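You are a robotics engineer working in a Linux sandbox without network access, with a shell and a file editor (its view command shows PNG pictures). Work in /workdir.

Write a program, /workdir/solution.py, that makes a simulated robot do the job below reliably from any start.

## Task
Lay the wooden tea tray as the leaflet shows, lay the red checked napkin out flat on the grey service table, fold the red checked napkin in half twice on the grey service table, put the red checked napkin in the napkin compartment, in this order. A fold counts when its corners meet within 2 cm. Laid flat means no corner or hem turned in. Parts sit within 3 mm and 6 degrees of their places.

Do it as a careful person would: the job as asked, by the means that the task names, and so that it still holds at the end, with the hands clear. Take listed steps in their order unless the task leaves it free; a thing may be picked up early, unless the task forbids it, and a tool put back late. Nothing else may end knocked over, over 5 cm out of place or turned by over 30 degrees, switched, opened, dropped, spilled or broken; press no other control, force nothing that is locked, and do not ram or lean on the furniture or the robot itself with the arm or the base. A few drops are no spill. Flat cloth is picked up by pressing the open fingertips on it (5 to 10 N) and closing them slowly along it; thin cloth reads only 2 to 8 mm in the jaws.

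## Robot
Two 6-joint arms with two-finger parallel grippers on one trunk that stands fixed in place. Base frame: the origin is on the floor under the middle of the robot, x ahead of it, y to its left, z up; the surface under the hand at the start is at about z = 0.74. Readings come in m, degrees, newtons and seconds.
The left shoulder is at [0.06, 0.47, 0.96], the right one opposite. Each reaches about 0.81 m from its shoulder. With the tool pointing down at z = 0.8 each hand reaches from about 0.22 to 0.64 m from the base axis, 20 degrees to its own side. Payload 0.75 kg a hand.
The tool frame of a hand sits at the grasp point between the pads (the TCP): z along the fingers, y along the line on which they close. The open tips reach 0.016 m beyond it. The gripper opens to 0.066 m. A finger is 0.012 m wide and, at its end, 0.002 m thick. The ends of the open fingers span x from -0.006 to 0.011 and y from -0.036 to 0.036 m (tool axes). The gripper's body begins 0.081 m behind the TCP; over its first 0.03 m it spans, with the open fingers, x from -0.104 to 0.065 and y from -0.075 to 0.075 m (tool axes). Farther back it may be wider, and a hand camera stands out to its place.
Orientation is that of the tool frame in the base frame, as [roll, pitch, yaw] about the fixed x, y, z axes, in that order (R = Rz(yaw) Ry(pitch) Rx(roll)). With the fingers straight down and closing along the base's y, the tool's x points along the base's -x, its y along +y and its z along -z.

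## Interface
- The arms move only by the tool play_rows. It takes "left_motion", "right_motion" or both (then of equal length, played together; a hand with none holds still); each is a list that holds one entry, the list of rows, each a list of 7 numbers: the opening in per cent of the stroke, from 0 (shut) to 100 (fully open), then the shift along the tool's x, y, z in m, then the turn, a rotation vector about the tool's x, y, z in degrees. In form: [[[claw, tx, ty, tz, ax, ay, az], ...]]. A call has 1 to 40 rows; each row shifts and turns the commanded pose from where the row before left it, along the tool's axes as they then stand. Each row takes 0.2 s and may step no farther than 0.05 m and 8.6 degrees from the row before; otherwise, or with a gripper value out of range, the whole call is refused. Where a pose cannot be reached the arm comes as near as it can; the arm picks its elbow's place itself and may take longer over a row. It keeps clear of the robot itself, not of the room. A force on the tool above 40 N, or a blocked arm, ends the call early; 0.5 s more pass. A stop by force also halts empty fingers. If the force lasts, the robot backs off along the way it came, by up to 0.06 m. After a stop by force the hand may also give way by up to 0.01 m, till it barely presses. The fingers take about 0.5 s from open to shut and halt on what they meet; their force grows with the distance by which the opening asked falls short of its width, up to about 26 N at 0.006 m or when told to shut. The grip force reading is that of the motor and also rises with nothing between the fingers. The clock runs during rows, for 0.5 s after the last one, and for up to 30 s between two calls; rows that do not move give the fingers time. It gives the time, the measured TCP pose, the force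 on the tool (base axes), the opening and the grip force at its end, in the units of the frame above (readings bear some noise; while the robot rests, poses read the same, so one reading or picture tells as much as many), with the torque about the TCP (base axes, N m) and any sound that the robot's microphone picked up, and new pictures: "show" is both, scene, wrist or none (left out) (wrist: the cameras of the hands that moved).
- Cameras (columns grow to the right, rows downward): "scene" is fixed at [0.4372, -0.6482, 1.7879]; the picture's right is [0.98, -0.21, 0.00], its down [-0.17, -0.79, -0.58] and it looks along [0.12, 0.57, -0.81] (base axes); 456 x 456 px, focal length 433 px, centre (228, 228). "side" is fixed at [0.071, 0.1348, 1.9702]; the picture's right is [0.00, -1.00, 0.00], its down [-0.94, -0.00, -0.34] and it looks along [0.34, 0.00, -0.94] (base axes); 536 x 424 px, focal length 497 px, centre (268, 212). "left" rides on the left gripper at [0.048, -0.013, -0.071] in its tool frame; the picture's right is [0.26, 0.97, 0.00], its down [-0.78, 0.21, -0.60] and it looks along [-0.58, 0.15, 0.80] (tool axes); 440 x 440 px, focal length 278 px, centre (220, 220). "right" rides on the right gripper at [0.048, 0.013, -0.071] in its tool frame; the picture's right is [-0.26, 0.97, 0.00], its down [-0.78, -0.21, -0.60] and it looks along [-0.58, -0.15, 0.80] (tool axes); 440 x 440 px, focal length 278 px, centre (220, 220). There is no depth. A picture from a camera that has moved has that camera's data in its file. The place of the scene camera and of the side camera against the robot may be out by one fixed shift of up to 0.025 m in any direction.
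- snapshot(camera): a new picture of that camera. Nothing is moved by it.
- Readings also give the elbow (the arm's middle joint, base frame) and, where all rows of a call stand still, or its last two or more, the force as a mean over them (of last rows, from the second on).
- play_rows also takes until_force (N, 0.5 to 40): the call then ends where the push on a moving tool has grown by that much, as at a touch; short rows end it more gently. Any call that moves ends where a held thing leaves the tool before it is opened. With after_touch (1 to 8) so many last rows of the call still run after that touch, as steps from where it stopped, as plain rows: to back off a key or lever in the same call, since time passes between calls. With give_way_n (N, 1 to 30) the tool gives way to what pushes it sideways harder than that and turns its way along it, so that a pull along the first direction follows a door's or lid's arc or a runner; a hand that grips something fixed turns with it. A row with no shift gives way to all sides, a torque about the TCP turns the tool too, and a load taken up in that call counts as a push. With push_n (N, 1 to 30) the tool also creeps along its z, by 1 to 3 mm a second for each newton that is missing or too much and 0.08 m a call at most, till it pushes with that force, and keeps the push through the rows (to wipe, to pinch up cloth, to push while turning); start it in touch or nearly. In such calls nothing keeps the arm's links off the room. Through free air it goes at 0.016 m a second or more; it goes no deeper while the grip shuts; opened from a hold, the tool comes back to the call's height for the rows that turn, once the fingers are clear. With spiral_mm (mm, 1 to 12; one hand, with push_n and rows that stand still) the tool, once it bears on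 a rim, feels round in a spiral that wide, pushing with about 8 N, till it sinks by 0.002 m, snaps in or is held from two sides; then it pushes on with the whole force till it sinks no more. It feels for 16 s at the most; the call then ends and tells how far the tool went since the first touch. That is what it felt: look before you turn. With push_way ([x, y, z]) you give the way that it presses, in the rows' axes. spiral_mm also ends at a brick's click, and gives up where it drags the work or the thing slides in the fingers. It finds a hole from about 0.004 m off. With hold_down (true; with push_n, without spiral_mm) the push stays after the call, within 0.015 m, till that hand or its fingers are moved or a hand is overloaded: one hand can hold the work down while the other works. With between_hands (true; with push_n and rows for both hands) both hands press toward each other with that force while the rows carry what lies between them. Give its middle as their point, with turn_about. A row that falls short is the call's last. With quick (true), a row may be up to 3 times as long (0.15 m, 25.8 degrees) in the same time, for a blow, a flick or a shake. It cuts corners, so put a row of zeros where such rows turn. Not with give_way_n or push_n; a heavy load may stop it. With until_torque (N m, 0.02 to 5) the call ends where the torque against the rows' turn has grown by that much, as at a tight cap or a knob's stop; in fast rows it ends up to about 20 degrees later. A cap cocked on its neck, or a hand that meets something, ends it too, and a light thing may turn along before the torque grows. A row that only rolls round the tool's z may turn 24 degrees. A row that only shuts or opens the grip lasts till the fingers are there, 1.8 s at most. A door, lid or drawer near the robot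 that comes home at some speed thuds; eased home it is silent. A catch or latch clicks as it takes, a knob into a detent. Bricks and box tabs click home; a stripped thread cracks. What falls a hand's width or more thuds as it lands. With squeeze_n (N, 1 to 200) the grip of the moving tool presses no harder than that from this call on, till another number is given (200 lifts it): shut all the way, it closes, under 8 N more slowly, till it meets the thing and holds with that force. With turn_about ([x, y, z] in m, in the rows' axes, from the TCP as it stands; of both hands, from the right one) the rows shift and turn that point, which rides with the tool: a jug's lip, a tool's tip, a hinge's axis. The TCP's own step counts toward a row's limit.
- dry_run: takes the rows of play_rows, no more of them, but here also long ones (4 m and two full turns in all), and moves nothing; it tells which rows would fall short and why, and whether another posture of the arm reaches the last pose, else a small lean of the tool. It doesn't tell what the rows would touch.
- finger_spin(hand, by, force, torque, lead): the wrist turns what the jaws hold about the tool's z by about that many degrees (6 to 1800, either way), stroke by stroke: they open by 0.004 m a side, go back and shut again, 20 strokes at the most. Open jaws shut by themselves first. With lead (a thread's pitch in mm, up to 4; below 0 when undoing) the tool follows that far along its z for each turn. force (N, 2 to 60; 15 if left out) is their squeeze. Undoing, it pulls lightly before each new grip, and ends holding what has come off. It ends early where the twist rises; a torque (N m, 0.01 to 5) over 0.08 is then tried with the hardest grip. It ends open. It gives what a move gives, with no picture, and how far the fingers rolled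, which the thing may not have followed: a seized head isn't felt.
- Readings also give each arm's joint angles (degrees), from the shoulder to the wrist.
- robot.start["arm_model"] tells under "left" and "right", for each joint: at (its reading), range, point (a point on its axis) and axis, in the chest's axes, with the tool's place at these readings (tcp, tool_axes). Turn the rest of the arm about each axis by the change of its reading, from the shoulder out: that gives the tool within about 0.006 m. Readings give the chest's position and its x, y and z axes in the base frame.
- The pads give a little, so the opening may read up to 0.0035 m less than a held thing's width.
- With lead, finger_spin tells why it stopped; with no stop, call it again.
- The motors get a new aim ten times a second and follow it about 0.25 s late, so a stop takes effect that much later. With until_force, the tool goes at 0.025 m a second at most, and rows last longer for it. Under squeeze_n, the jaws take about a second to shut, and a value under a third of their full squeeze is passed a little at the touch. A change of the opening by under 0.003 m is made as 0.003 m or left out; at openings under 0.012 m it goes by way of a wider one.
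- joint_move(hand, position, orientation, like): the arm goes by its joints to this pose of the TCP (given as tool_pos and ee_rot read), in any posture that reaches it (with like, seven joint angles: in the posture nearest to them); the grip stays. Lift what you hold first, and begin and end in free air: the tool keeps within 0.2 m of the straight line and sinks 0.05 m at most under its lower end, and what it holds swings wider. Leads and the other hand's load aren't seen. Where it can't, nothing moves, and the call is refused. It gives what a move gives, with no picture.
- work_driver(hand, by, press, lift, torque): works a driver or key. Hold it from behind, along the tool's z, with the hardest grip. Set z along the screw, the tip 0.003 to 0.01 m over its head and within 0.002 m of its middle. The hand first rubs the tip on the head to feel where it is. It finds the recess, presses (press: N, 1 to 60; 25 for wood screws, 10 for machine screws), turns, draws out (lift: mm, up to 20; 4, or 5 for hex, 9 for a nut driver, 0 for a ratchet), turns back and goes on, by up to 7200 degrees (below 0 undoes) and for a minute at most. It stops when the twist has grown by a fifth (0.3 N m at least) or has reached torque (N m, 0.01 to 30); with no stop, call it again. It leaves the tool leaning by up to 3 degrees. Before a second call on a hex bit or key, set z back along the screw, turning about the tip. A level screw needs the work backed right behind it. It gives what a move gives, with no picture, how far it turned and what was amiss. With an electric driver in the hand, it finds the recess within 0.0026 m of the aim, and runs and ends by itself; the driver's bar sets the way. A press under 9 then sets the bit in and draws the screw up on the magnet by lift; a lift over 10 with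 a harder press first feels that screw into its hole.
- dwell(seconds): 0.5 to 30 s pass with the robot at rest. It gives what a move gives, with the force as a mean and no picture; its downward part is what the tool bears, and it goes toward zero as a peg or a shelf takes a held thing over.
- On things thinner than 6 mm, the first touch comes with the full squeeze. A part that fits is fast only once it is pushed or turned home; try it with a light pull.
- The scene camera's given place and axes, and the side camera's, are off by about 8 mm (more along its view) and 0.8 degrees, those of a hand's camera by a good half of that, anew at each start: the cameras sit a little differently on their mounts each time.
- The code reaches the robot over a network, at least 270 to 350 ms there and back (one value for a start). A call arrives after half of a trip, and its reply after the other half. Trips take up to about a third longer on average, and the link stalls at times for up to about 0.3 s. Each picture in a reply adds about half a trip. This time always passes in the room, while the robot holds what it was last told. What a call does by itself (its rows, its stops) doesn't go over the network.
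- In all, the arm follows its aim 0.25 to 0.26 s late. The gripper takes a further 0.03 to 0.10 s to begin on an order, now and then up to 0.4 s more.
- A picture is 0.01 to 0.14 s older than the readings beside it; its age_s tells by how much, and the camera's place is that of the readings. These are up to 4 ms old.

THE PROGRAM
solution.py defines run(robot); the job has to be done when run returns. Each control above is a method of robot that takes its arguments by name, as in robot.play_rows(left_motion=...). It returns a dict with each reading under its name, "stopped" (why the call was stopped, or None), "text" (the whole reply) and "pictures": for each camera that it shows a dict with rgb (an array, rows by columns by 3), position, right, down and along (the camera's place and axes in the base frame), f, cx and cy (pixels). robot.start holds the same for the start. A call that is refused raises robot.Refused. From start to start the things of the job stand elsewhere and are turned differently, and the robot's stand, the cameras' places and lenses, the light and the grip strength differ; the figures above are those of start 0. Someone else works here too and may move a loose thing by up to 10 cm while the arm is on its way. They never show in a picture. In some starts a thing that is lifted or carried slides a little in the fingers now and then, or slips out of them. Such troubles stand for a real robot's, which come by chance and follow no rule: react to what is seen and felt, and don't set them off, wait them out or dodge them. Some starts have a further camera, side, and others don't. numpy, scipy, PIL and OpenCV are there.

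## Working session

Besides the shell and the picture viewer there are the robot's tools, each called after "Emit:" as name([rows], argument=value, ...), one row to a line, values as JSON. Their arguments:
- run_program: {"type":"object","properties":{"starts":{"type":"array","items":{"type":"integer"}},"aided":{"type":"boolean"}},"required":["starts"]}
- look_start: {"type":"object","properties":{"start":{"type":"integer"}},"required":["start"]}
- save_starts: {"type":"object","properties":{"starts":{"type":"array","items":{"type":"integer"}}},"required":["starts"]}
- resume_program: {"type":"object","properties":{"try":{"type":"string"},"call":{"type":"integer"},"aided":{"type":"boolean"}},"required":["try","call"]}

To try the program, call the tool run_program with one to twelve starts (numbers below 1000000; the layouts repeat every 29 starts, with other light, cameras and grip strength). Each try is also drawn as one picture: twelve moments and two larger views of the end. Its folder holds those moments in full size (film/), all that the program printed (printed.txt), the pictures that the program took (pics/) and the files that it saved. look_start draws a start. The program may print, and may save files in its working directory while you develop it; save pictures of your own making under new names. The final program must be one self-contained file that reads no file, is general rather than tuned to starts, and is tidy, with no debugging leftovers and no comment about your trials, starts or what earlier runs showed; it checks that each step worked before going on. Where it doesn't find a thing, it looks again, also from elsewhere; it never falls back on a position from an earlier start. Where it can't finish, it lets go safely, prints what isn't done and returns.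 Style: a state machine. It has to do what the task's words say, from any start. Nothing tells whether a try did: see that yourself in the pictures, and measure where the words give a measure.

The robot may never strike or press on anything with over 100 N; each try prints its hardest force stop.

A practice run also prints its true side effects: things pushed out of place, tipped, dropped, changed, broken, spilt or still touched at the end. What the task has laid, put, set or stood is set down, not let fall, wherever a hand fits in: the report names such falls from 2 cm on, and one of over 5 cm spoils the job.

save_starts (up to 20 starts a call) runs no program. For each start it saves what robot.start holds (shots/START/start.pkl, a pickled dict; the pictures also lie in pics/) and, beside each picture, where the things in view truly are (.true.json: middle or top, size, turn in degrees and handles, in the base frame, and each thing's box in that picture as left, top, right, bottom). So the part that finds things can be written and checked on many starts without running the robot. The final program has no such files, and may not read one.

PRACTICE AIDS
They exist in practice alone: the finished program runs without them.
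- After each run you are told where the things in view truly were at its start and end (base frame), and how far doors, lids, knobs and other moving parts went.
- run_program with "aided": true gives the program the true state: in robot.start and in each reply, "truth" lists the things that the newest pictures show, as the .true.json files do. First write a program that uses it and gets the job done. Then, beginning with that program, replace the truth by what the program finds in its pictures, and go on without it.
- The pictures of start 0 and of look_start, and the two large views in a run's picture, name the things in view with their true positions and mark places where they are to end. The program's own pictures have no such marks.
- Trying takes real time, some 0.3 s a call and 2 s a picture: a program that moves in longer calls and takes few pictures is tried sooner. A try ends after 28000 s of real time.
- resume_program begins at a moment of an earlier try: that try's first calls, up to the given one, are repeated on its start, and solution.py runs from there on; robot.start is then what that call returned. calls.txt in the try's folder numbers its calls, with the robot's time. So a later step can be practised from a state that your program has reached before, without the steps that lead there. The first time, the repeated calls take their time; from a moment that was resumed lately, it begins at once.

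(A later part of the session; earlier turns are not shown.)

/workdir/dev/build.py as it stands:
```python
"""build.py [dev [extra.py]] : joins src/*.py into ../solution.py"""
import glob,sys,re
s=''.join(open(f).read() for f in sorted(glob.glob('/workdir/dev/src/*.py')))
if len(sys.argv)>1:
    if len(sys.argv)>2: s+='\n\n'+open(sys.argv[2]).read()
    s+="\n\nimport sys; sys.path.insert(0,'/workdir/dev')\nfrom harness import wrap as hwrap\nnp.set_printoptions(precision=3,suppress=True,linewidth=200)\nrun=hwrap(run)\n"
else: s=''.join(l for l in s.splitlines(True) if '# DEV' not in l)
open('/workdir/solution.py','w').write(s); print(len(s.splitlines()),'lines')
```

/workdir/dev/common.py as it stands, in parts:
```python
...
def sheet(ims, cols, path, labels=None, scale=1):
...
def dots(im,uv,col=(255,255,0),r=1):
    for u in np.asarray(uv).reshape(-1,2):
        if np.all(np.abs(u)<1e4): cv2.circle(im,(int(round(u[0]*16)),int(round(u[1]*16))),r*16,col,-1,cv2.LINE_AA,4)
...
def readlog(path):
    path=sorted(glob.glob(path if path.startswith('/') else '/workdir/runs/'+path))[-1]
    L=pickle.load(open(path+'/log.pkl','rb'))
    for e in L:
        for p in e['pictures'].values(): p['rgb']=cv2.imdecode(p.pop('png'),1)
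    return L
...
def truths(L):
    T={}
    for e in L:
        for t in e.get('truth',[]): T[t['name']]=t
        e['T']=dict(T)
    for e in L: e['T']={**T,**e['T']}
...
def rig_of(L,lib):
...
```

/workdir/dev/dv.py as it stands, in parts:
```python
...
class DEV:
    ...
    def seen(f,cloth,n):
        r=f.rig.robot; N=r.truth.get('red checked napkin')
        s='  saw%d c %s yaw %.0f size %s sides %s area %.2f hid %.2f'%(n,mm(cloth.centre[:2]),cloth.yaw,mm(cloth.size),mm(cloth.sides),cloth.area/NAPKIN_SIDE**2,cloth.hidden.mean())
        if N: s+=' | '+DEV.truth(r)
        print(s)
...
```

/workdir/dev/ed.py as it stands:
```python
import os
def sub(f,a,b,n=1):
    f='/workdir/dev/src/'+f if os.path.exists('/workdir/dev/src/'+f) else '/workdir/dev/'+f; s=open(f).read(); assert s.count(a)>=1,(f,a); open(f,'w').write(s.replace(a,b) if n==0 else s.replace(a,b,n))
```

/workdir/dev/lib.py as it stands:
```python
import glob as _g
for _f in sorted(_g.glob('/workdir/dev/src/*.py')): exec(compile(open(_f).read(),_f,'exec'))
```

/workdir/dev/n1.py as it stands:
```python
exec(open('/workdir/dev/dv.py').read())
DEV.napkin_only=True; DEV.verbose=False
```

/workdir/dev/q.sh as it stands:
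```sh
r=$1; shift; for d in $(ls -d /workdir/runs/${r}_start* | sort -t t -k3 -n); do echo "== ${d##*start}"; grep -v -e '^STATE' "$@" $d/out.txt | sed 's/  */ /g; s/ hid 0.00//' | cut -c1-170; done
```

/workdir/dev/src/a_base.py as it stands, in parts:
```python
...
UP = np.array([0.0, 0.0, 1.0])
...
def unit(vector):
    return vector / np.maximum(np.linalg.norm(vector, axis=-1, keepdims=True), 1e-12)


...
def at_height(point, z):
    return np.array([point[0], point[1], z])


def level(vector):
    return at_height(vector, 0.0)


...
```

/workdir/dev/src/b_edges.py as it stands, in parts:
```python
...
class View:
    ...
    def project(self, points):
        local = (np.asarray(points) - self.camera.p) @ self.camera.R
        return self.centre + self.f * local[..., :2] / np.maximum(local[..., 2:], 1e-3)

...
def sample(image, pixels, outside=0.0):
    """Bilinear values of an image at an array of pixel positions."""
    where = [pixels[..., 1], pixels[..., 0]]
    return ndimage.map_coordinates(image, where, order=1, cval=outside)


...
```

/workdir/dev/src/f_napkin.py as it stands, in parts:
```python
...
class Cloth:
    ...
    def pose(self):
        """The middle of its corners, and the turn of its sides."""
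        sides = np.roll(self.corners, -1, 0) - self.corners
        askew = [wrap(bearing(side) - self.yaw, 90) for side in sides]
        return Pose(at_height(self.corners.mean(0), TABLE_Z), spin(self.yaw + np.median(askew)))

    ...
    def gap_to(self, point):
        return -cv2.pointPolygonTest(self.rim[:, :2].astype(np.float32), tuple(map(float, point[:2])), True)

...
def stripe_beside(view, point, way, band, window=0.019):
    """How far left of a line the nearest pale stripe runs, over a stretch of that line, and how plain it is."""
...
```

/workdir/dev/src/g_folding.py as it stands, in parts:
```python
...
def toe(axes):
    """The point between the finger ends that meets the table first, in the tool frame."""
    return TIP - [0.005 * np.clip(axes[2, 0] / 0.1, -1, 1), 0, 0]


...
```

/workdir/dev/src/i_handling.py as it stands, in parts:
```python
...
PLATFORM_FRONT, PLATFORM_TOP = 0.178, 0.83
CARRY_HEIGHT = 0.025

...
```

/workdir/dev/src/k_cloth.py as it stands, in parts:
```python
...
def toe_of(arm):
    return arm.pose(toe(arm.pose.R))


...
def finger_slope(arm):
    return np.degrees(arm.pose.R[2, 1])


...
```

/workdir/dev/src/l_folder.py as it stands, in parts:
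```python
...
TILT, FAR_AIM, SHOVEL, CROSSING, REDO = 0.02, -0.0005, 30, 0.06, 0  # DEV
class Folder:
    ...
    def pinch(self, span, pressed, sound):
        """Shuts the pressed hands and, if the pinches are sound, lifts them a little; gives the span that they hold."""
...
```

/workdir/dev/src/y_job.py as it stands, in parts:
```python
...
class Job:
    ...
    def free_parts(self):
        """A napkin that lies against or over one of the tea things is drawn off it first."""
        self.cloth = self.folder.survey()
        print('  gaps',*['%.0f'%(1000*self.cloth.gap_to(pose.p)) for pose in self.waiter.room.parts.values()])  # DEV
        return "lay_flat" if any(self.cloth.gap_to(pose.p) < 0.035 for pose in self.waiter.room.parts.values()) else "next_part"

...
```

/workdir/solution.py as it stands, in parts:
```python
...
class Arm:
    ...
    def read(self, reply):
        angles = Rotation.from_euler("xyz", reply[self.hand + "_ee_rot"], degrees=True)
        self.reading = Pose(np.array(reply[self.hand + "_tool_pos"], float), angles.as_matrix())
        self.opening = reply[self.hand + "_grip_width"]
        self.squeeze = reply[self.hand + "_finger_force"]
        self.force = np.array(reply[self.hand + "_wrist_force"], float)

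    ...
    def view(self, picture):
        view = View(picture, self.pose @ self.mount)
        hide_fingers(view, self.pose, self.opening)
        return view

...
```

```bash
cd /workdir/dev; python3 - <<'EOF'
from common import *
import glob
for d in sorted(glob.glob('/workdir/runs/02[012]_start*')):
    s=int(d.split('start')[1])
    if s%29 not in (18,4,24,26,3,12,21,22,25): continue
    L=readlog(d); truths(L); last=None; out=[]
    for e in L:
        if 'red checked napkin' not in e['T']: continue
        C=np.array(e['T']['red checked napkin']['own_corners'])
        if last is not None and np.abs(C-last).max()>.008: out.append((e['n'],e['tag'],int(np.abs(C-last).max()*1000)))
        last=C
    print(d[-12:],s%29,out[:4],e['T']['red checked napkin']['lies_open'])
EOF
```

```text
020_start119 3 [] 1.0
020_start120 4 [] 1.0
020_start134 18 [] 1.0
020_start140 24 [(172, 'left lid take', 17), (173, 'left lid carry', 31)] 1.0
020_start142 26 [] 1.0
021_start148 3 [] 1.0
021_start163 18 [(204, 'left cup carry', 208), (219, 'right cup carry', 181)] 0.31
021_start167 22 [] 1.0
021_start169 24 [(300, 'left lid take', 22), (301, 'left lid take', 8), (302, 'left lid carry', 256), (304, 'left lid set', 15)] 0.53
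021_start171 26 [(100, 'left infuser carry', 140), (140, 'left lid carry', 26)] 0.9
022_start177 3 [] 1.0
022_start178 4 [] 1.0
022_start192 18 [] 1.0
```

```bash
cd /workdir/dev; python3 - <<'EOF'
from common import *
ims=[];lab=[]
for d,ns in(('021_start163',(196,205)),('021_start171',(92,101))):
    L=readlog(d); truths(L)
    es=[e for e in L if ns[0]-4<=e['n']<=ns[1] and 'left' in e['pictures']][-3:]
    for e in es:
        ims.append(e['pictures']['left']['rgb']); lab.append(f"{d[-3:]} {e['n']} {e['tag']}")
        print(e['n'],e['tag'],np.array(e['T']['red checked napkin']['own_corners'])[0],e['T']['clay cup']['centre'],e['T']['tea infuser']['centre'],e['left_grip_width'])
ims=[np.clip(im*(110/max(im.mean(),40))**.7,0,255).astype(np.uint8) for im in ims]
sheet(ims,3,'/workdir/view/a.png',lab,.7)
EOF
```

```text
197 left cup reach [0.315 0.284 0.741] [0.295, 0.311, 0.771] [0.541, -0.291, 0.797] 0.066
203 left cup take [0.315 0.284 0.741] [0.296, 0.31, 0.791] [0.541, -0.291, 0.797] 0.0558
204 left cup carry [0.343 0.075 0.741] [0.36, 0.016, 0.772] [0.541, -0.291, 0.797] 0.0548
93 left infuser reach [0.382 0.26  0.777] [0.494, 0.513, 0.771] [0.452, 0.38, 0.764] 0.0657
99 left infuser take [0.382 0.26  0.777] [0.494, 0.513, 0.771] [0.454, 0.379, 0.783] 0.0536
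100 left infuser carry [0.362 0.12  0.741] [0.494, 0.513, 0.771] [0.408, 0.006, 0.776] 0.0536
```

View /workdir/view/a.png

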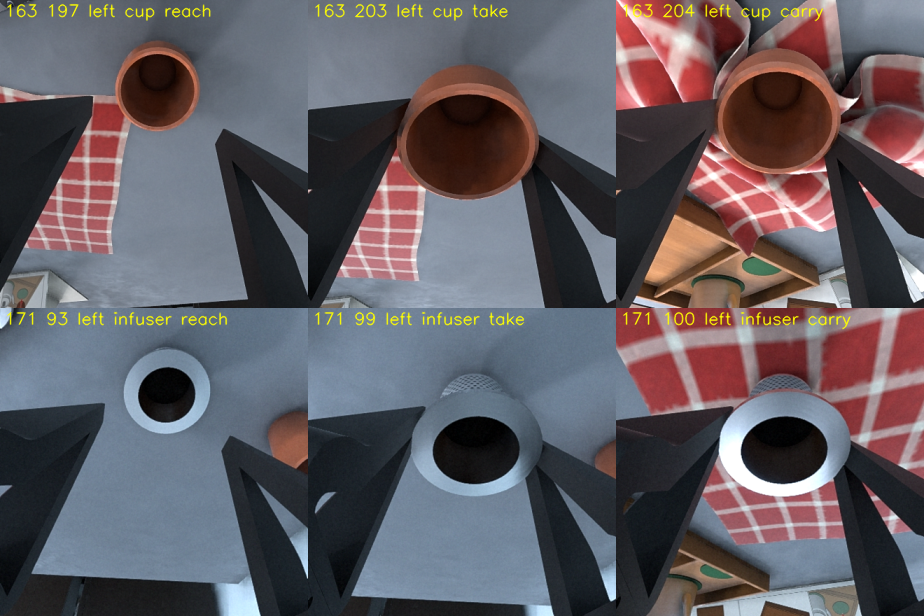

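```bash
cd /workdir/dev; python3 - <<'EOF'
from ed import sub
sub('i_handling.py','CARRY_HEIGHT = 0.025','CARRY_HEIGHT = 0.036')
sub('y_job.py','gap_to(pose.p) < 0.035','gap_to(pose.p) < 0.024')
sub('dv.py',"""        s='  saw%d c %s yaw %.0f size %s sides %s area %.2f hid %.2f'""","""        s='  saw%d c %s yaw %.0f size %s sides %s area %.3f hid %.2f'""")
EOF
python3 build.py dev n1.py
```

```text
1943 lines
```

Emit:
run_program(starts=[179,188,192,37,44,202,169,171,180,46,38,25], aided=true)

```text
start 179: the program ran to its end; ended at 462 s after 207 calls; force stops 0; side effects: none; picture: runs/035_start179/film.png
truly, at the start (base frame, m): small steel teapot middle [0.539, 0.492, 0.78], turned -147.0 degrees; tea infuser middle [0.452, 0.294, 0.764], turned 158.0 degrees; teapot lid middle [0.654, 0.266, 0.755], turned 89.0 degrees; clay cup middle [0.313, 0.293, 0.771], turned 84.0 degrees; red checked napkin middle [0.437, 0.047, 0.741], its own corners [[0.22, 0.139, 0.741], [0.346, -0.134, 0.779], [0.644, -0.043, 0.741], [0.521, 0.255, 0.741]], 100% lying open; grey service table top [0.57, 0.09, 0.74], turned -90.0 degrees; napkin compartment top [0.369, -0.255, 0.746], turned -90.0 degrees; wooden tea tray middle [0.438, -0.255, 0.753], turned -90.0 degrees
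truly, at the end (base frame, m): small steel teapot middle [0.539, 0.492, 0.78], turned -147.0 degrees; tea infuser middle [0.452, 0.294, 0.764], turned 158.0 degrees; teapot lid middle [0.654, 0.266, 0.755], turned 89.0 degrees; clay cup middle [0.313, 0.293, 0.771], turned 84.0 degrees; red checked napkin middle [0.359, -0.252, 0.75], its own corners [[0.423, -0.16, 0.748], [0.437, -0.177, 0.748], [0.419, -0.16, 0.749], [0.41, -0.162, 0.748]], 27% lying open; grey service table top [0.57, 0.09, 0.74], turned -90.0 degrees; napkin compartment top [0.369, -0.255, 0.746], turned -90.0 degrees; wooden tea tray middle [0.438, -0.255, 0.753], turned -90.0 degrees
  in box -9,6 tray -1,0 | real 1303

start 188: the program ran to its end; ended at 461 s after 224 calls; force stops 0; side effects: none; picture: runs/035_start188/film.png
truly, at the start (base frame, m): small steel teapot middle [0.459, 0.448, 0.78], turned -82.0 degrees; tea infuser middle [0.294, 0.391, 0.764], turned 102.0 degrees; teapot lid middle [0.433, 0.311, 0.755], turned 35.0 degrees; clay cup middle [0.323, 0.486, 0.771], turned -23.0 degrees; red checked napkin middle [0.386, 0.087, 0.74], its own corners [[0.193, 0.219, 0.729], [0.252, -0.097, 0.741], [0.57, -0.041, 0.741], [0.509, 0.276, 0.741]], 100% lying open; grey service table top [0.57, 0.09, 0.74], turned -90.0 degrees; napkin compartment top [0.369, -0.255, 0.746], turned -90.0 degrees; wooden tea tray middle [0.438, -0.255, 0.753], turned -90.0 degrees
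truly, at the end (base frame, m): small steel teapot middle [0.459, 0.448, 0.78], turned -82.0 degrees; tea infuser middle [0.294, 0.391, 0.764], turned 102.0 degrees; teapot lid middle [0.433, 0.311, 0.755], turned 35.0 degrees; clay cup middle [0.323, 0.486, 0.771], turned -23.0 degrees; red checked napkin middle [0.356, -0.267, 0.75], its own corners [[0.447, -0.2, 0.747], [0.429, -0.192, 0.749], [0.419, -0.169, 0.747], [0.429, -0.2, 0.747]], 29% lying open; grey service table top [0.57, 0.09, 0.74], turned -90.0 degrees; napkin compartment top [0.369, -0.255, 0.746], turned -90.0 degrees; wooden tea tray middle [0.438, -0.255, 0.753], turned -90.0 degrees
  in box -8,-1 tray 2,-1 | real 1345

start 192: the program ran to its end; ended at 271 s after 110 calls; force stops 0; side effects: none; picture: runs/035_start192/film.png
truly, at the start (base frame, m): small steel teapot middle [0.497, 0.481, 0.78], turned 83.0 degrees; tea infuser middle [0.475, 0.278, 0.764], turned 87.0 degrees; teapot lid middle [0.439, 0.614, 0.755], turned -130.0 degrees; clay cup middle [0.295, 0.311, 0.771], turned -60.0 degrees; red checked napkin middle [0.394, 0.062, 0.74], its own corners [[0.315, 0.284, 0.741], [0.189, -0.007, 0.715], [0.465, -0.132, 0.771], [0.604, 0.142, 0.741]], 100% lying open; grey service table top [0.57, 0.09, 0.74], turned -90.0 degrees; napkin compartment top [0.369, -0.255, 0.746], turned -90.0 degrees; wooden tea tray middle [0.438, -0.255, 0.753], turned -90.0 degrees
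truly, at the end (base frame, m): small steel teapot middle [0.497, 0.481, 0.78], turned 83.0 degrees; tea infuser middle [0.475, 0.278, 0.764], turned 87.0 degrees; teapot lid middle [0.439, 0.614, 0.755], turned -130.0 degrees; clay cup middle [0.295, 0.311, 0.771], turned -60.0 degrees; red checked napkin middle [0.365, -0.247, 0.75], its own corners [[0.443, -0.168, 0.747], [0.439, -0.178, 0.75], [0.441, -0.165, 0.747], [0.445, -0.181, 0.747]], 27% lying open; grey service table top [0.57, 0.09, 0.74], turned -90.0 degrees; napkin compartment top [0.369, -0.255, 0.746], turned -90.0 degrees; wooden tea tray middle [0.438, -0.255, 0.753], turned -90.0 degrees
  in box -5,10 tray 0,1 | real 729

start 37: the program ran to its end; ended at 255 s after 94 calls; force stops 0; side effects: none; picture: runs/035_start37/film.png
truly, at the start (base frame, m): small steel teapot middle [0.56, 0.443, 0.78], turned 32.0 degrees; tea infuser middle [0.292, 0.388, 0.764], turned -69.0 degrees; teapot lid middle [0.387, 0.442, 0.755], turned -68.0 degrees; clay cup middle [0.42, 0.318, 0.771], turned -158.0 degrees; red checked napkin middle [0.433, 0.08, 0.741], its own corners [[0.254, 0.235, 0.741], [0.279, -0.087, 0.741], [0.601, -0.069, 0.744], [0.576, 0.253, 0.741]], 100% lying open; grey service table top [0.52, 0.04, 0.74], turned -90.0 degrees; napkin compartment top [0.319, -0.305, 0.746], turned -90.0 degrees; wooden tea tray middle [0.388, -0.305, 0.753], turned -90.0 degrees
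truly, at the end (base frame, m): small steel teapot middle [0.56, 0.443, 0.78], turned 32.0 degrees; tea infuser middle [0.292, 0.388, 0.764], turned -69.0 degrees; teapot lid middle [0.387, 0.442, 0.755], turned -68.0 degrees; clay cup middle [0.42, 0.318, 0.771], turned -158.0 degrees; red checked napkin middle [0.301, -0.319, 0.751], its own corners [[0.377, -0.242, 0.747], [0.37, -0.241, 0.749], [0.374, -0.242, 0.749], [0.37, -0.24, 0.748]], 24% lying open; grey service table top [0.52, 0.04, 0.74], turned -90.0 degrees; napkin compartment top [0.319, -0.305, 0.746], turned -90.0 degrees; wooden tea tray middle [0.388, -0.305, 0.753], turned -90.0 degrees
  in box -6,-17 tray 0,0 | real 714

start 44: the program ran to its end; ended at 444 s after 207 calls; force stops 0; side effects: none; picture: runs/035_start44/film.png
truly, at the start (base frame, m): small steel teapot middle [0.591, 0.38, 0.78], turned -140.0 degrees; tea infuser middle [0.345, 0.328, 0.764], turned -103.0 degrees; teapot lid middle [0.457, 0.404, 0.755], turned -177.0 degrees; clay cup middle [0.439, 0.546, 0.771], turned 44.0 degrees; red checked napkin middle [0.467, 0.069, 0.74], its own corners [[0.267, 0.196, 0.741], [0.339, -0.119, 0.741], [0.655, -0.053, 0.746], [0.583, 0.262, 0.741]], 100% lying open; grey service table top [0.57, 0.09, 0.74], turned -90.0 degrees; napkin compartment top [0.369, -0.255, 0.746], turned -90.0 degrees; wooden tea tray middle [0.438, -0.255, 0.753], turned -90.0 degrees
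truly, at the end (base frame, m): small steel teapot middle [0.591, 0.38, 0.78], turned -140.0 degrees; tea infuser middle [0.345, 0.328, 0.764], turned -103.0 degrees; teapot lid middle [0.457, 0.404, 0.755], turned -177.0 degrees; clay cup middle [0.439, 0.546, 0.771], turned 44.0 degrees; red checked napkin middle [0.363, -0.266, 0.75], its own corners [[0.439, -0.189, 0.747], [0.441, -0.204, 0.749], [0.448, -0.183, 0.747], [0.43, -0.197, 0.748]], 28% lying open; grey service table top [0.57, 0.09, 0.74], turned -90.0 degrees; napkin compartment top [0.369, -0.255, 0.746], turned -90.0 degrees; wooden tea tray middle [0.438, -0.255, 0.753], turned -90.0 degrees
  in box -7,-5 tray 0,2 | real 1344

start 202: the program ran to its end; ended at 352 s after 149 calls; force stops 0; side effects: none; picture: runs/035_start202/film.png
truly, at the start (base frame, m): small steel teapot middle [0.592, 0.358, 0.78], turned -107.0 degrees; tea infuser middle [0.626, 0.217, 0.764], turned 9.0 degrees; teapot lid middle [0.415, 0.261, 0.755], turned -173.0 degrees; clay cup middle [0.378, 0.404, 0.771], turned 146.0 degrees; red checked napkin middle [0.478, 0.005, 0.74], its own corners [[0.278, 0.13, 0.741], [0.352, -0.184, 0.746], [0.668, -0.116, 0.741], [0.594, 0.198, 0.741]], 100% lying open; grey service table top [0.62, 0.04, 0.74], turned -90.0 degrees; napkin compartment top [0.419, -0.305, 0.746], turned -90.0 degrees
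truly, at the end (base frame, m): small steel teapot middle [0.592, 0.358, 0.78], turned -107.0 degrees; tea infuser middle [0.626, 0.217, 0.764], turned 9.0 degrees; teapot lid middle [0.415, 0.261, 0.755], turned -173.0 degrees; clay cup middle [0.378, 0.404, 0.771], turned 146.0 degrees; red checked napkin middle [0.407, -0.299, 0.749], its own corners [[0.486, -0.221, 0.747], [0.48, -0.221, 0.75], [0.48, -0.223, 0.749], [0.481, -0.221, 0.747]], 26% lying open; grey service table top [0.62, 0.04, 0.74], turned -90.0 degrees; napkin compartment top [0.416, -0.295, 0.746], turned -92.0 degrees; wooden tea tray middle [0.485, -0.297, 0.753], turned -92.0 degrees
  in box -8,-4 tray -2,2 | real 1017

start 169: the program ran to its end; ended at 399 s after 175 calls; force stops 0; side effects: none; picture: runs/035_start169/film.png
truly, at the start (base frame, m): small steel teapot middle [0.588, 0.442, 0.78], turned 53.0 degrees; tea infuser middle [0.51, 0.288, 0.764], turned 6.0 degrees; teapot lid middle [0.339, 0.27, 0.755], turned -105.0 degrees; clay cup middle [0.45, 0.42, 0.771], turned -104.0 degrees; red checked napkin middle [0.435, 0.051, 0.741], its own corners [[0.327, 0.257, 0.755], [0.231, -0.048, 0.741], [0.538, -0.149, 0.741], [0.632, 0.16, 0.741]], 100% lying open; grey service table top [0.52, 0.04, 0.74], turned -90.0 degrees; napkin compartment top [0.319, -0.305, 0.746], turned -90.0 degrees; wooden tea tray middle [0.388, -0.305, 0.753], turned -90.0 degrees
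truly, at the end (base frame, m): small steel teapot middle [0.588, 0.442, 0.78], turned 53.0 degrees; tea infuser middle [0.51, 0.288, 0.764], turned 6.0 degrees; teapot lid middle [0.339, 0.27, 0.755], turned -105.0 degrees; clay cup middle [0.45, 0.42, 0.771], turned -104.0 degrees; red checked napkin middle [0.308, -0.313, 0.752], its own corners [[0.387, -0.241, 0.747], [0.375, -0.238, 0.75], [0.378, -0.23, 0.749], [0.372, -0.229, 0.747]], 25% lying open; grey service table top [0.52, 0.04, 0.74], turned -90.0 degrees; napkin compartment top [0.319, -0.305, 0.746], turned -90.0 degrees; wooden tea tray middle [0.388, -0.305, 0.753], turned -90.0 degrees
  in box -14,-9 tray 1,2 | real 1120

start 171: the program ran to its end; ended at 338 s after 137 calls; force stops 0; side effects: none; picture: runs/035_start171/film.png
truly, at the start (base frame, m): small steel teapot middle [0.636, 0.304, 0.78], turned -27.0 degrees; tea infuser middle [0.452, 0.38, 0.764], turned -48.0 degrees; teapot lid middle [0.402, 0.245, 0.755], turned 105.0 degrees; clay cup middle [0.494, 0.513, 0.771], turned -38.0 degrees; red checked napkin middle [0.466, 0.053, 0.741], its own corners [[0.382, 0.26, 0.777], [0.255, -0.024, 0.74], [0.547, -0.157, 0.741], [0.673, 0.141, 0.741]], 100% lying open; grey service table top [0.62, 0.04, 0.74], turned -90.0 degrees; napkin compartment top [0.419, -0.305, 0.746], turned -90.0 degrees; wooden tea tray middle [0.488, -0.305, 0.753], turned -90.0 degrees
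truly, at the end (base frame, m): small steel teapot middle [0.636, 0.304, 0.78], turned -27.0 degrees; tea infuser middle [0.452, 0.38, 0.764], turned -48.0 degrees; teapot lid middle [0.402, 0.245, 0.755], turned 105.0 degrees; clay cup middle [0.494, 0.513, 0.771], turned -38.0 degrees; red checked napkin middle [0.412, -0.312, 0.75], its own corners [[0.497, -0.235, 0.747], [0.483, -0.25, 0.75], [0.484, -0.234, 0.749], [0.488, -0.233, 0.748]], 27% lying open; grey service table top [0.62, 0.04, 0.74], turned -90.0 degrees; napkin compartment top [0.419, -0.305, 0.746], turned -90.0 degrees; wooden tea tray middle [0.488, -0.305, 0.753], turned -90.0 degrees
  in box -7,-10 tray 1,-2 | real 894

start 180: the program ran to its end; ended at 331 s after 141 calls; force stops 0; side effects: none; picture: runs/035_start180/film.png
truly, at the start (base frame, m): small steel teapot middle [0.632, 0.411, 0.78], turned -107.0 degrees; tea infuser middle [0.369, 0.424, 0.764], turned -143.0 degrees; teapot lid middle [0.504, 0.427, 0.755], turned -7.0 degrees; clay cup middle [0.445, 0.268, 0.771], turned -31.0 degrees; red checked napkin middle [0.382, 0.054, 0.74], its own corners [[0.22, 0.226, 0.741], [0.213, -0.097, 0.74], [0.536, -0.111, 0.741], [0.543, 0.212, 0.741]], 100% lying open; grey service table top [0.57, 0.09, 0.74], turned -90.0 degrees; napkin compartment top [0.369, -0.255, 0.746], turned -90.0 degrees; wooden tea tray middle [0.438, -0.255, 0.753], turned -90.0 degrees
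truly, at the end (base frame, m): small steel teapot middle [0.632, 0.411, 0.78], turned -107.0 degrees; tea infuser middle [0.369, 0.424, 0.764], turned -143.0 degrees; teapot lid middle [0.504, 0.427, 0.755], turned -7.0 degrees; clay cup middle [0.445, 0.268, 0.771], turned -31.0 degrees; red checked napkin middle [0.36, -0.249, 0.749], its own corners [[0.444, -0.176, 0.747], [0.439, -0.185, 0.75], [0.437, -0.173, 0.749], [0.44, -0.173, 0.748]], 27% lying open; grey service table top [0.57, 0.09, 0.74], turned -90.0 degrees; napkin compartment top [0.369, -0.255, 0.746], turned -90.0 degrees; wooden tea tray middle [0.438, -0.255, 0.753], turned -90.0 degrees
  in box -11,7 tray 1,3 | real 928

start 46: the program ran to its end; ended at 337 s after 145 calls; force stops 0; side effects: none; picture: runs/035_start46/film.png
truly, at the start (base frame, m): small steel teapot middle [0.604, 0.325, 0.78], turned -82.0 degrees; tea infuser middle [0.387, 0.353, 0.764], turned -89.0 degrees; teapot lid middle [0.368, 0.518, 0.755], turned 15.0 degrees; clay cup middle [0.497, 0.596, 0.771], turned 27.0 degrees; red checked napkin middle [0.412, 0.103, 0.74], its own corners [[0.209, 0.225, 0.74], [0.289, -0.088, 0.741], [0.604, -0.014, 0.741], [0.523, 0.299, 0.741]], 100% lying open; grey service table top [0.57, 0.09, 0.74], turned -90.0 degrees; napkin compartment top [0.369, -0.255, 0.746], turned -90.0 degrees; wooden tea tray middle [0.438, -0.255, 0.753], turned -90.0 degrees
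truly, at the end (base frame, m): small steel teapot middle [0.604, 0.325, 0.78], turned -82.0 degrees; tea infuser middle [0.387, 0.353, 0.764], turned -89.0 degrees; teapot lid middle [0.368, 0.518, 0.755], turned 15.0 degrees; clay cup middle [0.497, 0.596, 0.771], turned 27.0 degrees; red checked napkin middle [0.355, -0.255, 0.749], its own corners [[0.432, -0.174, 0.747], [0.424, -0.178, 0.75], [0.42, -0.177, 0.749], [0.431, -0.176, 0.748]], 27% lying open; grey service table top [0.57, 0.09, 0.74], turned -90.0 degrees; napkin compartment top [0.369, -0.255, 0.746], turned -90.0 degrees; wooden tea tray middle [0.438, -0.255, 0.753], turned -90.0 degrees
  in box -15,-1 tray -2,-1 | real 912

start 38: the program ran to its end; ended at 351 s after 156 calls; force stops 0; side effects: none; picture: runs/035_start38/film.png
truly, at the start (base frame, m): small steel teapot middle [0.533, 0.534, 0.78], turned -125.0 degrees; tea infuser middle [0.425, 0.307, 0.764], turned 35.0 degrees; teapot lid middle [0.285, 0.337, 0.755], turned 0.0 degrees; clay cup middle [0.36, 0.516, 0.771], turned 153.0 degrees; red checked napkin middle [0.439, 0.065, 0.74], its own corners [[0.236, 0.186, 0.741], [0.317, -0.126, 0.741], [0.631, -0.052, 0.741], [0.55, 0.261, 0.741]], 100% lying open; grey service table top [0.57, 0.09, 0.74], turned -90.0 degrees; napkin compartment top [0.369, -0.255, 0.746], turned -90.0 degrees; wooden tea tray middle [0.438, -0.255, 0.753], turned -90.0 degrees
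truly, at the end (base frame, m): small steel teapot middle [0.533, 0.534, 0.78], turned -125.0 degrees; tea infuser middle [0.425, 0.307, 0.764], turned 35.0 degrees; teapot lid middle [0.285, 0.337, 0.755], turned 0.0 degrees; clay cup middle [0.36, 0.516, 0.771], turned 153.0 degrees; red checked napkin middle [0.356, -0.231, 0.754], its own corners [[0.466, -0.183, 0.747], [0.463, -0.184, 0.748], [0.311, -0.093, 0.762], [0.283, -0.122, 0.763]], 33% lying open; grey service table top [0.57, 0.09, 0.74], turned -90.0 degrees; napkin compartment top [0.369, -0.255, 0.746], turned -90.0 degrees; wooden tea tray middle [0.438, -0.255, 0.753], turned -90.0 degrees
  in box -9,48 tray -1,0 | real 919

start 25: the program ran to its end; ended at 236 s after 93 calls; force stops 0; side effects: none; picture: runs/035_start25/film.png
truly, at the start (base frame, m): small steel teapot middle [0.621, 0.435, 0.78], turned 65.0 degrees; tea infuser middle [0.486, 0.322, 0.764], turned 172.0 degrees; teapot lid middle [0.316, 0.312, 0.755], turned 99.0 degrees; clay cup middle [0.493, 0.578, 0.771], turned -99.0 degrees; red checked napkin middle [0.468, 0.088, 0.74], its own corners [[0.337, 0.285, 0.741], [0.276, -0.033, 0.741], [0.592, -0.1, 0.741], [0.653, 0.217, 0.741]], 100% lying open; grey service table top [0.57, 0.09, 0.74], turned -90.0 degrees; napkin compartment top [0.369, -0.255, 0.746], turned -90.0 degrees; wooden tea tray middle [0.438, -0.255, 0.753], turned -90.0 degrees
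truly, at the end (base frame, m): small steel teapot middle [0.621, 0.435, 0.78], turned 65.0 degrees; tea infuser middle [0.486, 0.322, 0.764], turned 172.0 degrees; teapot lid middle [0.316, 0.312, 0.755], turned 99.0 degrees; clay cup middle [0.493, 0.578, 0.771], turned -99.0 degrees; red checked napkin middle [0.356, -0.263, 0.751], its own corners [[0.431, -0.181, 0.747], [0.423, -0.186, 0.75], [0.427, -0.185, 0.749], [0.428, -0.182, 0.748]], 26% lying open; grey service table top [0.57, 0.09, 0.74], turned -90.0 degrees; napkin compartment top [0.369, -0.255, 0.746], turned -90.0 degrees; wooden tea tray middle [0.438, -0.255, 0.753], turned -90.0 degrees
  in box -13,-6 tray 1,3 | real 666
```

```bash
cd /workdir/dev; cat > r.sh <<'EOF'
# compact napkin log
sh /workdir/dev/q.sh "$@" -e ' end ' -e ' shovel' -e ' in \[' -e 'in box' -e 'held w' -e ' land ' -e 'spine w' | sed 's/ T c [-0-9,]*//; s/ size [0-9,]* sides [0-9,]* area 0\.[0-8][0-9]*//; s/ c [-0-9,]* yaw [-0-9]* |/ |/; s/ size [0-9,]*//; s/fold_[a-z]*: a pinch.*/REDO/; s/ open [0-9.]*//; s/ along.*//; s/ drift.*//' | awk '/^==/||/saw/{printf "\n%s",$0;next}{printf "%s;",$0}'; echo
EOF
sh r.sh 035
```

```text
== 25
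 saw6 c 465,84 yaw -12 sides 323,323,326,321 area 0.989 | top 2 sides 323,324,323,323 drag left -131,135 0 by -72,-59; drag right -131,-135 0 by -24,-65;
 saw6 c 420,42 yaw -3 sides 319,323,324,321 area 0.980 | top 1 sides 317,321,322,324 shut w 27 42;
 saw2 | top 15 -6,6 | -2,9 balanced -0.2 4.0; shut w 36 27; stripes 18,-25;
 saw2 | top 31 0,4 | 6,4 | -4,-3 MAX 8 tray 1.00 [[-0.2, -0.5, 0.6], [0.0, -0.5, -0.4]];
 saw2 | top 30 1,3 | 6,4 | -4,-3 MAX 8
 saw2 | top 41 -3,-1 | 4,1 | 1,3 MAX 10
== 37
 saw4 c 430,80 yaw 2 sides 323,326,325,322 area 0.988 | top 5 sides 323,323,323,323 drag left -131,135 -20 by -50,-29; drag right -111,-135 0 by -72,-29;
 saw10 c 371,36 yaw -3 sides 319,322,325,326 area 0.991 hid 0.03 | top 1 sides 320,322,322,324 shut w 19 19;
 saw2 | top 15 -10,5 | -1,7 balanced -0.7 2.3; shut w 45 38; stripes 20,-26;
 saw2 | top 29 -8,4 | 4,4 | -7,-4 MAX 9 tray 1.00 [[0.5, -0.4, 0.0], [0.3, -0.4, 0.0]];
 saw2 | top 29 -8,4 | 4,4 | -7,-4 MAX 9
 saw2 | top 39 -7,2 | 4,-1 | -4,2 MAX 7
== 38
 saw6 c 441,67 yaw 14 sides 322,323,325,325 area 0.994 | top 2 sides 323,322,323,323 drag left -131,135 0 by 15,23; drag right -131,-135 -10 by -55,13;
 saw8 c 417,50 yaw 1 sides 322,316,322,326 area 0.984 | top 7 sides 322,316,318,324 shut w 24 25;
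 saw2 | top 16 -8,1 | 4,5 balanced 1.0 2.9; shut w 29 50; stripes 8,-25;REDO;
 saw2 | top 15 -4,3 | 7,1 balanced -2.5 1.3; shut w 17 20; stripes 16,-24;REDO;
 saw2 | top 16 -6,4 | 1,10 balanced 0.8 2.7; shut w 40 46; stripes 20,-24; ! gap 10;
 saw2 c 431,105 yaw -1 hid 0.01 | top 39 -162,-43 | -187,71 | 31,-111 MAX 205 tray 1.00 [[0.6, -0.2, -0.5], [0.6, -0.2, -0.0]];
 saw3 c 367,83 yaw -1 hid 0.02 | top 30 -166,-39 | -179,75 | 22,-113 MAX 202
 saw2 | top 44 -183,61 | -152,91 | -28,-29 MAX 194
== 44
 saw6 c 467,68 yaw 12 sides 326,322,319,324 area 0.997 | top 6 sides 323,323,323,323 drag left -131,135 0 by -16,16; drag right -131,-135 0 by -76,8;
 saw6 c 424,45 yaw 0 sides 325,321,320,325 area 0.985 | top 8 sides 323,320,318,323 shut w 22 22;
 saw2 | top 15 -7,1 | 0,7 balanced -1.7 1.4; shut w 21 45; stripes 8,-25;REDO;
 saw2 | top 19 -1,5 | 3,6 balanced -3.5 1.9; shut w 34 22; stripes 11,-27;REDO;
 saw2 | top 18 -14,-3 | -3,16 balanced -1.2 1.5; shut w 34 40; stripes 9,-27;REDO;
 saw2 | top 20 -18,-6 | -2,13 balanced 0.0 -1.6; shut w 34 36; stripes 9,-23; ! gap 11;
 saw2 | top 21 -6,-7 | -3,18 | -18,-13 MAX 22 tray 1.00 [[-0.0, 0.0, -0.0], [0.0, 0.0, 0.1]];
 saw2 | top 21 -7,-6 | 2,17 | -18,-12 MAX 22
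 saw2 | top 33 -9,-8 | 7,21 | -18,-14 MAX 23
== 46
 saw6 c 414,104 yaw 13 sides 323,322,325,325 area 0.991 | top 2 sides 323,323,324,323 drag left -131,135 -10 by 40,-12; drag right -131,-135 0 by -25,-22;
 saw6 c 411,75 yaw 6 sides 309,315,325,325 area 0.964 | top 13 sides 308,315,322,324 drag left 131,135 0 by 42,-31; drag right 131,-111 30 by 0,-34;
 saw6 c 429,55 yaw -2 sides 321,316,321,323 area 0.977 | top 4 sides 318,315,319,323 shut w 22 33;
 saw2 | top 15 -7,0 | -1,4 balanced 0.0 0.2; shut w 17 16; stripes 18,-27;REDO;
 saw2 | top 15 0,4 | 3,-3 balanced -0.7 0.0; shut w 17 43; stripes 18,-25;
 saw2 | top 26 4,2 | -3,1 | 4,-2 MAX 5 tray 1.00 [[0.3, 0.1, 0.2], [0.5, 0.1, -0.5]];
 saw2 | top 20 3,2 | -3,1 | 4,-4 MAX 6
 saw2 | top 22 -1,-2 | -4,1 | 11,1 MAX 13
== 169
 saw6 c 426,55 yaw -19 sides 329,326,324,324 area 0.989 | top 15 sides 320,320,323,323 drag left -91,135 -10 by -101,-55; drag right -111,-135 0 by -28,-69;
 saw8 c 372,15 yaw -2 sides 311,319,322,326 area 0.977 | top 8 sides 313,318,321,324 drag left 131,135 0 by 2,9; drag right 131,-135 0 by 4,12;
 saw8 c 376,19 yaw 0 sides 314,321,321,325 area 0.979 | top 7 sides 315,319,319,322 shut w 28 25;
 saw2 | top 15 -1,3 | 1,7 balanced -0.5 -0.4; shut w 42 49; stripes 8,-28;REDO;
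 saw2 | top 14 3,7 | 7,3 balanced 0.0 2.2; shut w 17 34; stripes 37,-27;REDO;
 saw2 | top 18 -2,2 | 8,4 balanced -1.2 1.6; shut w 26 32; stripes 16,-24; ! gap 10;
 saw2 | top 28 -3,17 | 1,12 | -7,-5 MAX 22 tray 1.00 [[0.4, -0.2, 0.1], [0.5, -0.2, -0.2]];
 saw2 | top 30 0,16 | 4,9 | -9,-2 MAX 20
 saw2 | top 39 -15,12 | 3,8 | -6,1 MAX 19
== 171
 saw10 c 464,55 yaw -25 sides 320,297,324,326 area 0.979 hid 0.04 | top 38 sides 316,313,321,324 drag left 131,135 30 by -38,21; drag right 111,-135 20 by 70,-9;
 saw10 c 487,33 yaw -9 sides 285,325,326,319 area 0.920 hid 0.01 | top 17 sides 282,322,321,316 drag left 131,135 20 by 2,-4; drag right -131,-135 0 by -1,-43;
 saw8 c 470,15 yaw 0 sides 326,323,324,320 area 0.989 | top 9 sides 322,320,321,319 shut w 25 28;
 saw6 | top 15 -7,9 | -3,8 balanced -2.0 1.8; shut w 25 31; stripes 25,-24;REDO;
 saw6 | top 14 -5,9 | 0,3 balanced -0.5 0.6; shut w 25 37; stripes 17,-25;
 saw2 | top 32 -8,4 | -2,18 | -5,-7 MAX 18 tray 1.00 [[-0.2, 0.2, 0.2], [-0.5, 0.2, 0.7]];
 saw2 | top 27 -8,5 | -1,17 | -5,-6 MAX 17
 saw2 | top 37 -9,2 | 1,16 | 4,1 MAX 21
== 179
 saw10 c 437,45 yaw 20 sides 326,302,301,323 area 0.968 hid 0.02 | top 39 sides 323,303,314,322 drag left -131,135 0 by 32,57; drag right -131,-135 -20 by -86,6;
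 saw6 | top 20 sides 289,314,321,322 drag left 131,135 0 by 49,15; drag right 131,-111 20 by 21,13;
 saw6 c 420,48 yaw -2 sides 317,311,323,322 area 0.954 hid 0.01 | top 3 sides 317,311,322,322 drag left 131,135 0 by 7,2; drag right -131,-135 0 by 2,-17;
 saw6 c 425,46 yaw -1 sides 319,318,323,323 area 0.964 | top 3 sides 320,319,322,322 shut w 23 23;
 saw2 | top 15 -8,4 | -6,9 balanced -0.7 1.7; shut w 15 23; stripes 18,-27;REDO;
 saw2 c 373,67 yaw 6 hid 0.01 | top 16 -5,8 | -2,4 balanced -0.7 2.6; shut w 34 23; stripes 17,-24;REDO;
 saw2 | top 18 -9,5 | -8,6 balanced 0.0 1.7; shut w 34 30; stripes 8,-24;REDO;
 saw2 | top 19 -11,1 | -10,5 balanced -2.0 1.8; shut w 23 38; stripes 8,-24; ! gap 11; ! gap 11;
 saw2 | top 28 -10,2 | -19,20 | -14,-6 MAX 36 tray 1.00 [[-0.0, 0.3, 0.2], [-0.1, 0.3, 0.1]];
 saw2 | top 27 -11,2 | -17,18 | -14,-6 MAX 33
 saw2 | top 33 -13,-2 | -18,17 | -9,-2 MAX 31
== 180
 saw8 c 384,54 yaw -2 sides 322,322,327,322 area 0.987 | top 2 sides 323,323,323,323 drag left 131,135 0 by 38,1; drag right 131,-111 20 by 38,-1;
 saw6 c 415,53 yaw -4 sides 323,323,328,321 area 0.994 | top 1 sides 323,323,323,324 shut w 22 35;
 saw2 | top 15 -10,6 | -1,5 balanced 0.5 -0.3; shut w 38 45; stripes 8,-26;REDO;
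 saw2 | top 17 -11,4 | -1,2 balanced -1.2 3.3; shut w 38 42; stripes 18,-25;
 saw2 | top 24 -4,4 | -2,10 | -4,-1 MAX 11 tray 1.00 [[0.7, -0.1, -0.0], [0.3, -0.1, 0.9]];
 saw2 | top 25 -4,5 | 0,8 | -3,0 MAX 9
 saw2 | top 26 -4,3 | -2,12 | 3,0 MAX 12
== 188
 saw6 c 387,90 yaw 9 sides 312,319,327,324 area 0.987 | top 2 sides 321,322,323,323 drag left 131,135 0 by 64,-52; drag right 131,-111 30 by 14,-57;
 saw6 c 427,59 yaw -6 sides 318,324,326,320 area 0.984 | top 5 sides 319,323,322,321 drag left -131,135 0 by -22,-16; drag right -131,-135 0 by 2,-17;
 saw6 c 420,50 yaw -1 sides 320,324,325,324 area 0.986 | top 4 sides 319,323,321,322 shut w 26 22;
 saw2 | top 15 -6,7 | -1,7 balanced -1.0 1.0; shut w 52 41; stripes 8,-25;REDO;
 saw2 | top 16 -5,8 | 0,5 balanced -3.2 -0.0; shut w 67 104; stripes 10,-27;REDO;
 saw2 | top 14 -4,11 | -2,11 balanced -1.2 -1.8; shut w 37 33; stripes 10,-27;REDO;
 saw2 | top 19 -3,15 | -4,15 balanced -0.5 0.3; shut w 33 30; stripes 8,-25;
 saw2 | top 24 -18,1 | -15,24 | 8,-36 MAX 45 tray 1.00 [[0.3, 0.1, 0.1], [0.4, 0.1, -0.0]];
 saw2 | top 25 -17,3 | -11,24 | 5,-38 MAX 47
 saw2 | top 39 -18,0 | -10,23 | 10,-31 MAX 42
== 192
 saw8 c 392,64 yaw -27 sides 330,323,294,303 area 0.973 | top 31 sides 322,318,308,309 drag left 111,135 10 by -25,53; drag right 131,-111 20 by 81,15;
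 saw6 c 430,60 yaw -6 sides 293,323,326,318 area 0.928 | top 19 sides 289,323,323,317 drag left 131,135 0 by 6,8; drag right -131,-135 0 by 2,-25;
 saw6 c 416,50 yaw 0 sides 327,319,324,319 area 0.981 | top 3 sides 323,320,321,317 shut w 23 23;
 saw2 | top 14 -7,12 | -1,7 balanced -1.5 3.3; shut w 18 86; stripes 18,-27;
 saw2 | top 31 7,-11 | 4,5 | 4,-22 MAX 22 tray 1.00 [[0.4, 0.1, -0.5], [0.2, 0.1, 0.0]];
 saw2 | top 29 5,-12 | 4,5 | 2,-22 MAX 22
 saw2 | top 35 2,-13 | 2,13 | 4,-16 MAX 16
== 202
 saw6 c 479,2 yaw 12 sides 327,324,321,324 area 0.999 | top 6 sides 323,323,323,323 drag left -131,135 0 by 25,25; drag right -131,-111 0 by -37,17;
 saw6 c 467,2 yaw 5 sides 315,308,320,325 area 0.962 | top 12 sides 312,308,320,324 drag left -131,135 0 by 16,14; drag right -131,-135 0 by -7,-2;
 saw6 c 465,3 yaw 4 sides 319,316,325,325 area 0.967 | top 11 sides 315,313,323,324 shut w 23 23;
 saw2 | top 15 -7,-2 | 2,4 balanced -0.7 -0.5; shut w 15 23; stripes 18,-24;REDO;
 saw2 | top 14 -3,4 | 11,-8 balanced -2.0 3.0; shut w 19 23; stripes 16,-25;REDO;
 saw2 | top 17 -3,3 | 6,-1 balanced -1.2 2.7; shut w 27 30; stripes 17,-30;
 saw2 | top 18 -5,6 | -2,-2 | 0,0 MAX 9 tray 1.00 [[-4.7, 4.9, 0.8], [-1.0, 4.9, -0.1]];
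 saw2 | top 19 -5,8 | -1,-2 | 0,1 MAX 10
 saw3 | top 23 -5,0 | 0,-2 | 1,2 MAX 7
```

```bash
cd /workdir/dev; cat > t_shut3.py <<'EOF'
import sys,re,glob; runs=sys.argv[1:]
from lib import *
import lib
from common import readlog,truths,rig_of,sheet,dots
ims=[];lab=[]
for d in sorted(sum([glob.glob(f'/workdir/runs/{r}_start*') for r in runs],[])):
    L=readlog(d); rig=rig_of(L,vars(lib)); k=0
    for e in L:
        if e['call']!='snapshot' or e['tag'] not in('fold_again','shut2') or 'left' not in e['pictures'] or e['left_grip_width']>.02: continue
        a=rig['left']; a.read(e); view=a.view(e['pictures']['left']); P=a.pose
        p=P(toe(P.R)); n=unit(level(P.R[:,1])); n*=np.sign(n[1]); inw=np.cross(UP,n)
        o=[(c-stripe_beside(view,p+c*n,inw,(.012,.024),.016)[0])*1e3 for c in(.024,-.03)]
        a_=np.arange(-.05,.05,.0006); b_=np.arange(-.02,.06,.0006)[::-1,None,None]
        px=view.project(at_height(p,.743)+a_[:,None]*n+b_*inw); im=np.dstack([sample(view.rgb[...,k].astype(np.float32),px) for k in range(3)]); im=np.ascontiguousarray(np.clip(im*(110/im.mean())**.7,0,255).astype(np.uint8))
        for x in o: dots(im,[(50+x)/.6,(60-18)/.6],(0,255,0),2)
        k+=1; ims.append(im); lab.append('%s.%d w%d'%(d.split('start')[1],k,e['left_grip_width']*1e4))
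sheet(ims,8,'/workdir/view/a.png',lab)
EOF
python3 t_shut3.py 035
```

```text
(no output)
```

View /workdir/view/a.png

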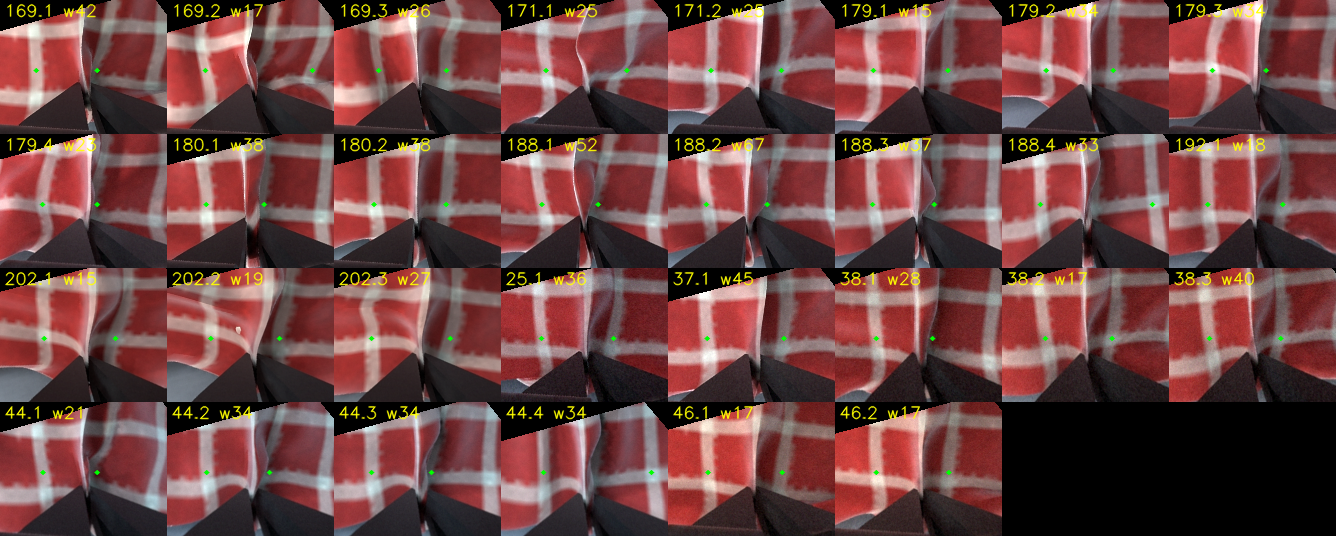

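```bash
cd /workdir/dev; cat > t_shut4.py <<'EOF'
import sys,re,glob
from lib import *
import lib
from common import readlog,truths,rig_of,sheet,dots
ims=[];lab=[]
for s in sys.argv[1:]:
    L=readlog(s); rig=rig_of(L,vars(lib))
    i=[i for i,e in enumerate(L) if e['call']=='snapshot' and e['tag'] in('fold_again','shut2') and 'left' in e['pictures'] and e['left_grip_width']<.02][0]
    pre=[x for x in L[:i] if 'left' in x['pictures']][-1]
    for e in (pre,L[i]):
        a=rig['left']; a.read(e); im=e['pictures']['left']['rgb'][:300]; ims.append(np.clip(im*(110/max(im.mean(),40))**.7,0,255).astype(np.uint8)); lab.append('%s sl %.1f z %.1f'%(s[4:],finger_slope(a),toe_of(a)[2]*1000-740))
sheet(ims,4,'/workdir/view/a.png',lab,.8)
EOF
python3 t_shut4.py 035_start188 035_start44 035_start180 035_start169 035_start37 035_start25 035_start46 035_start192
```

```text
(no output)
```

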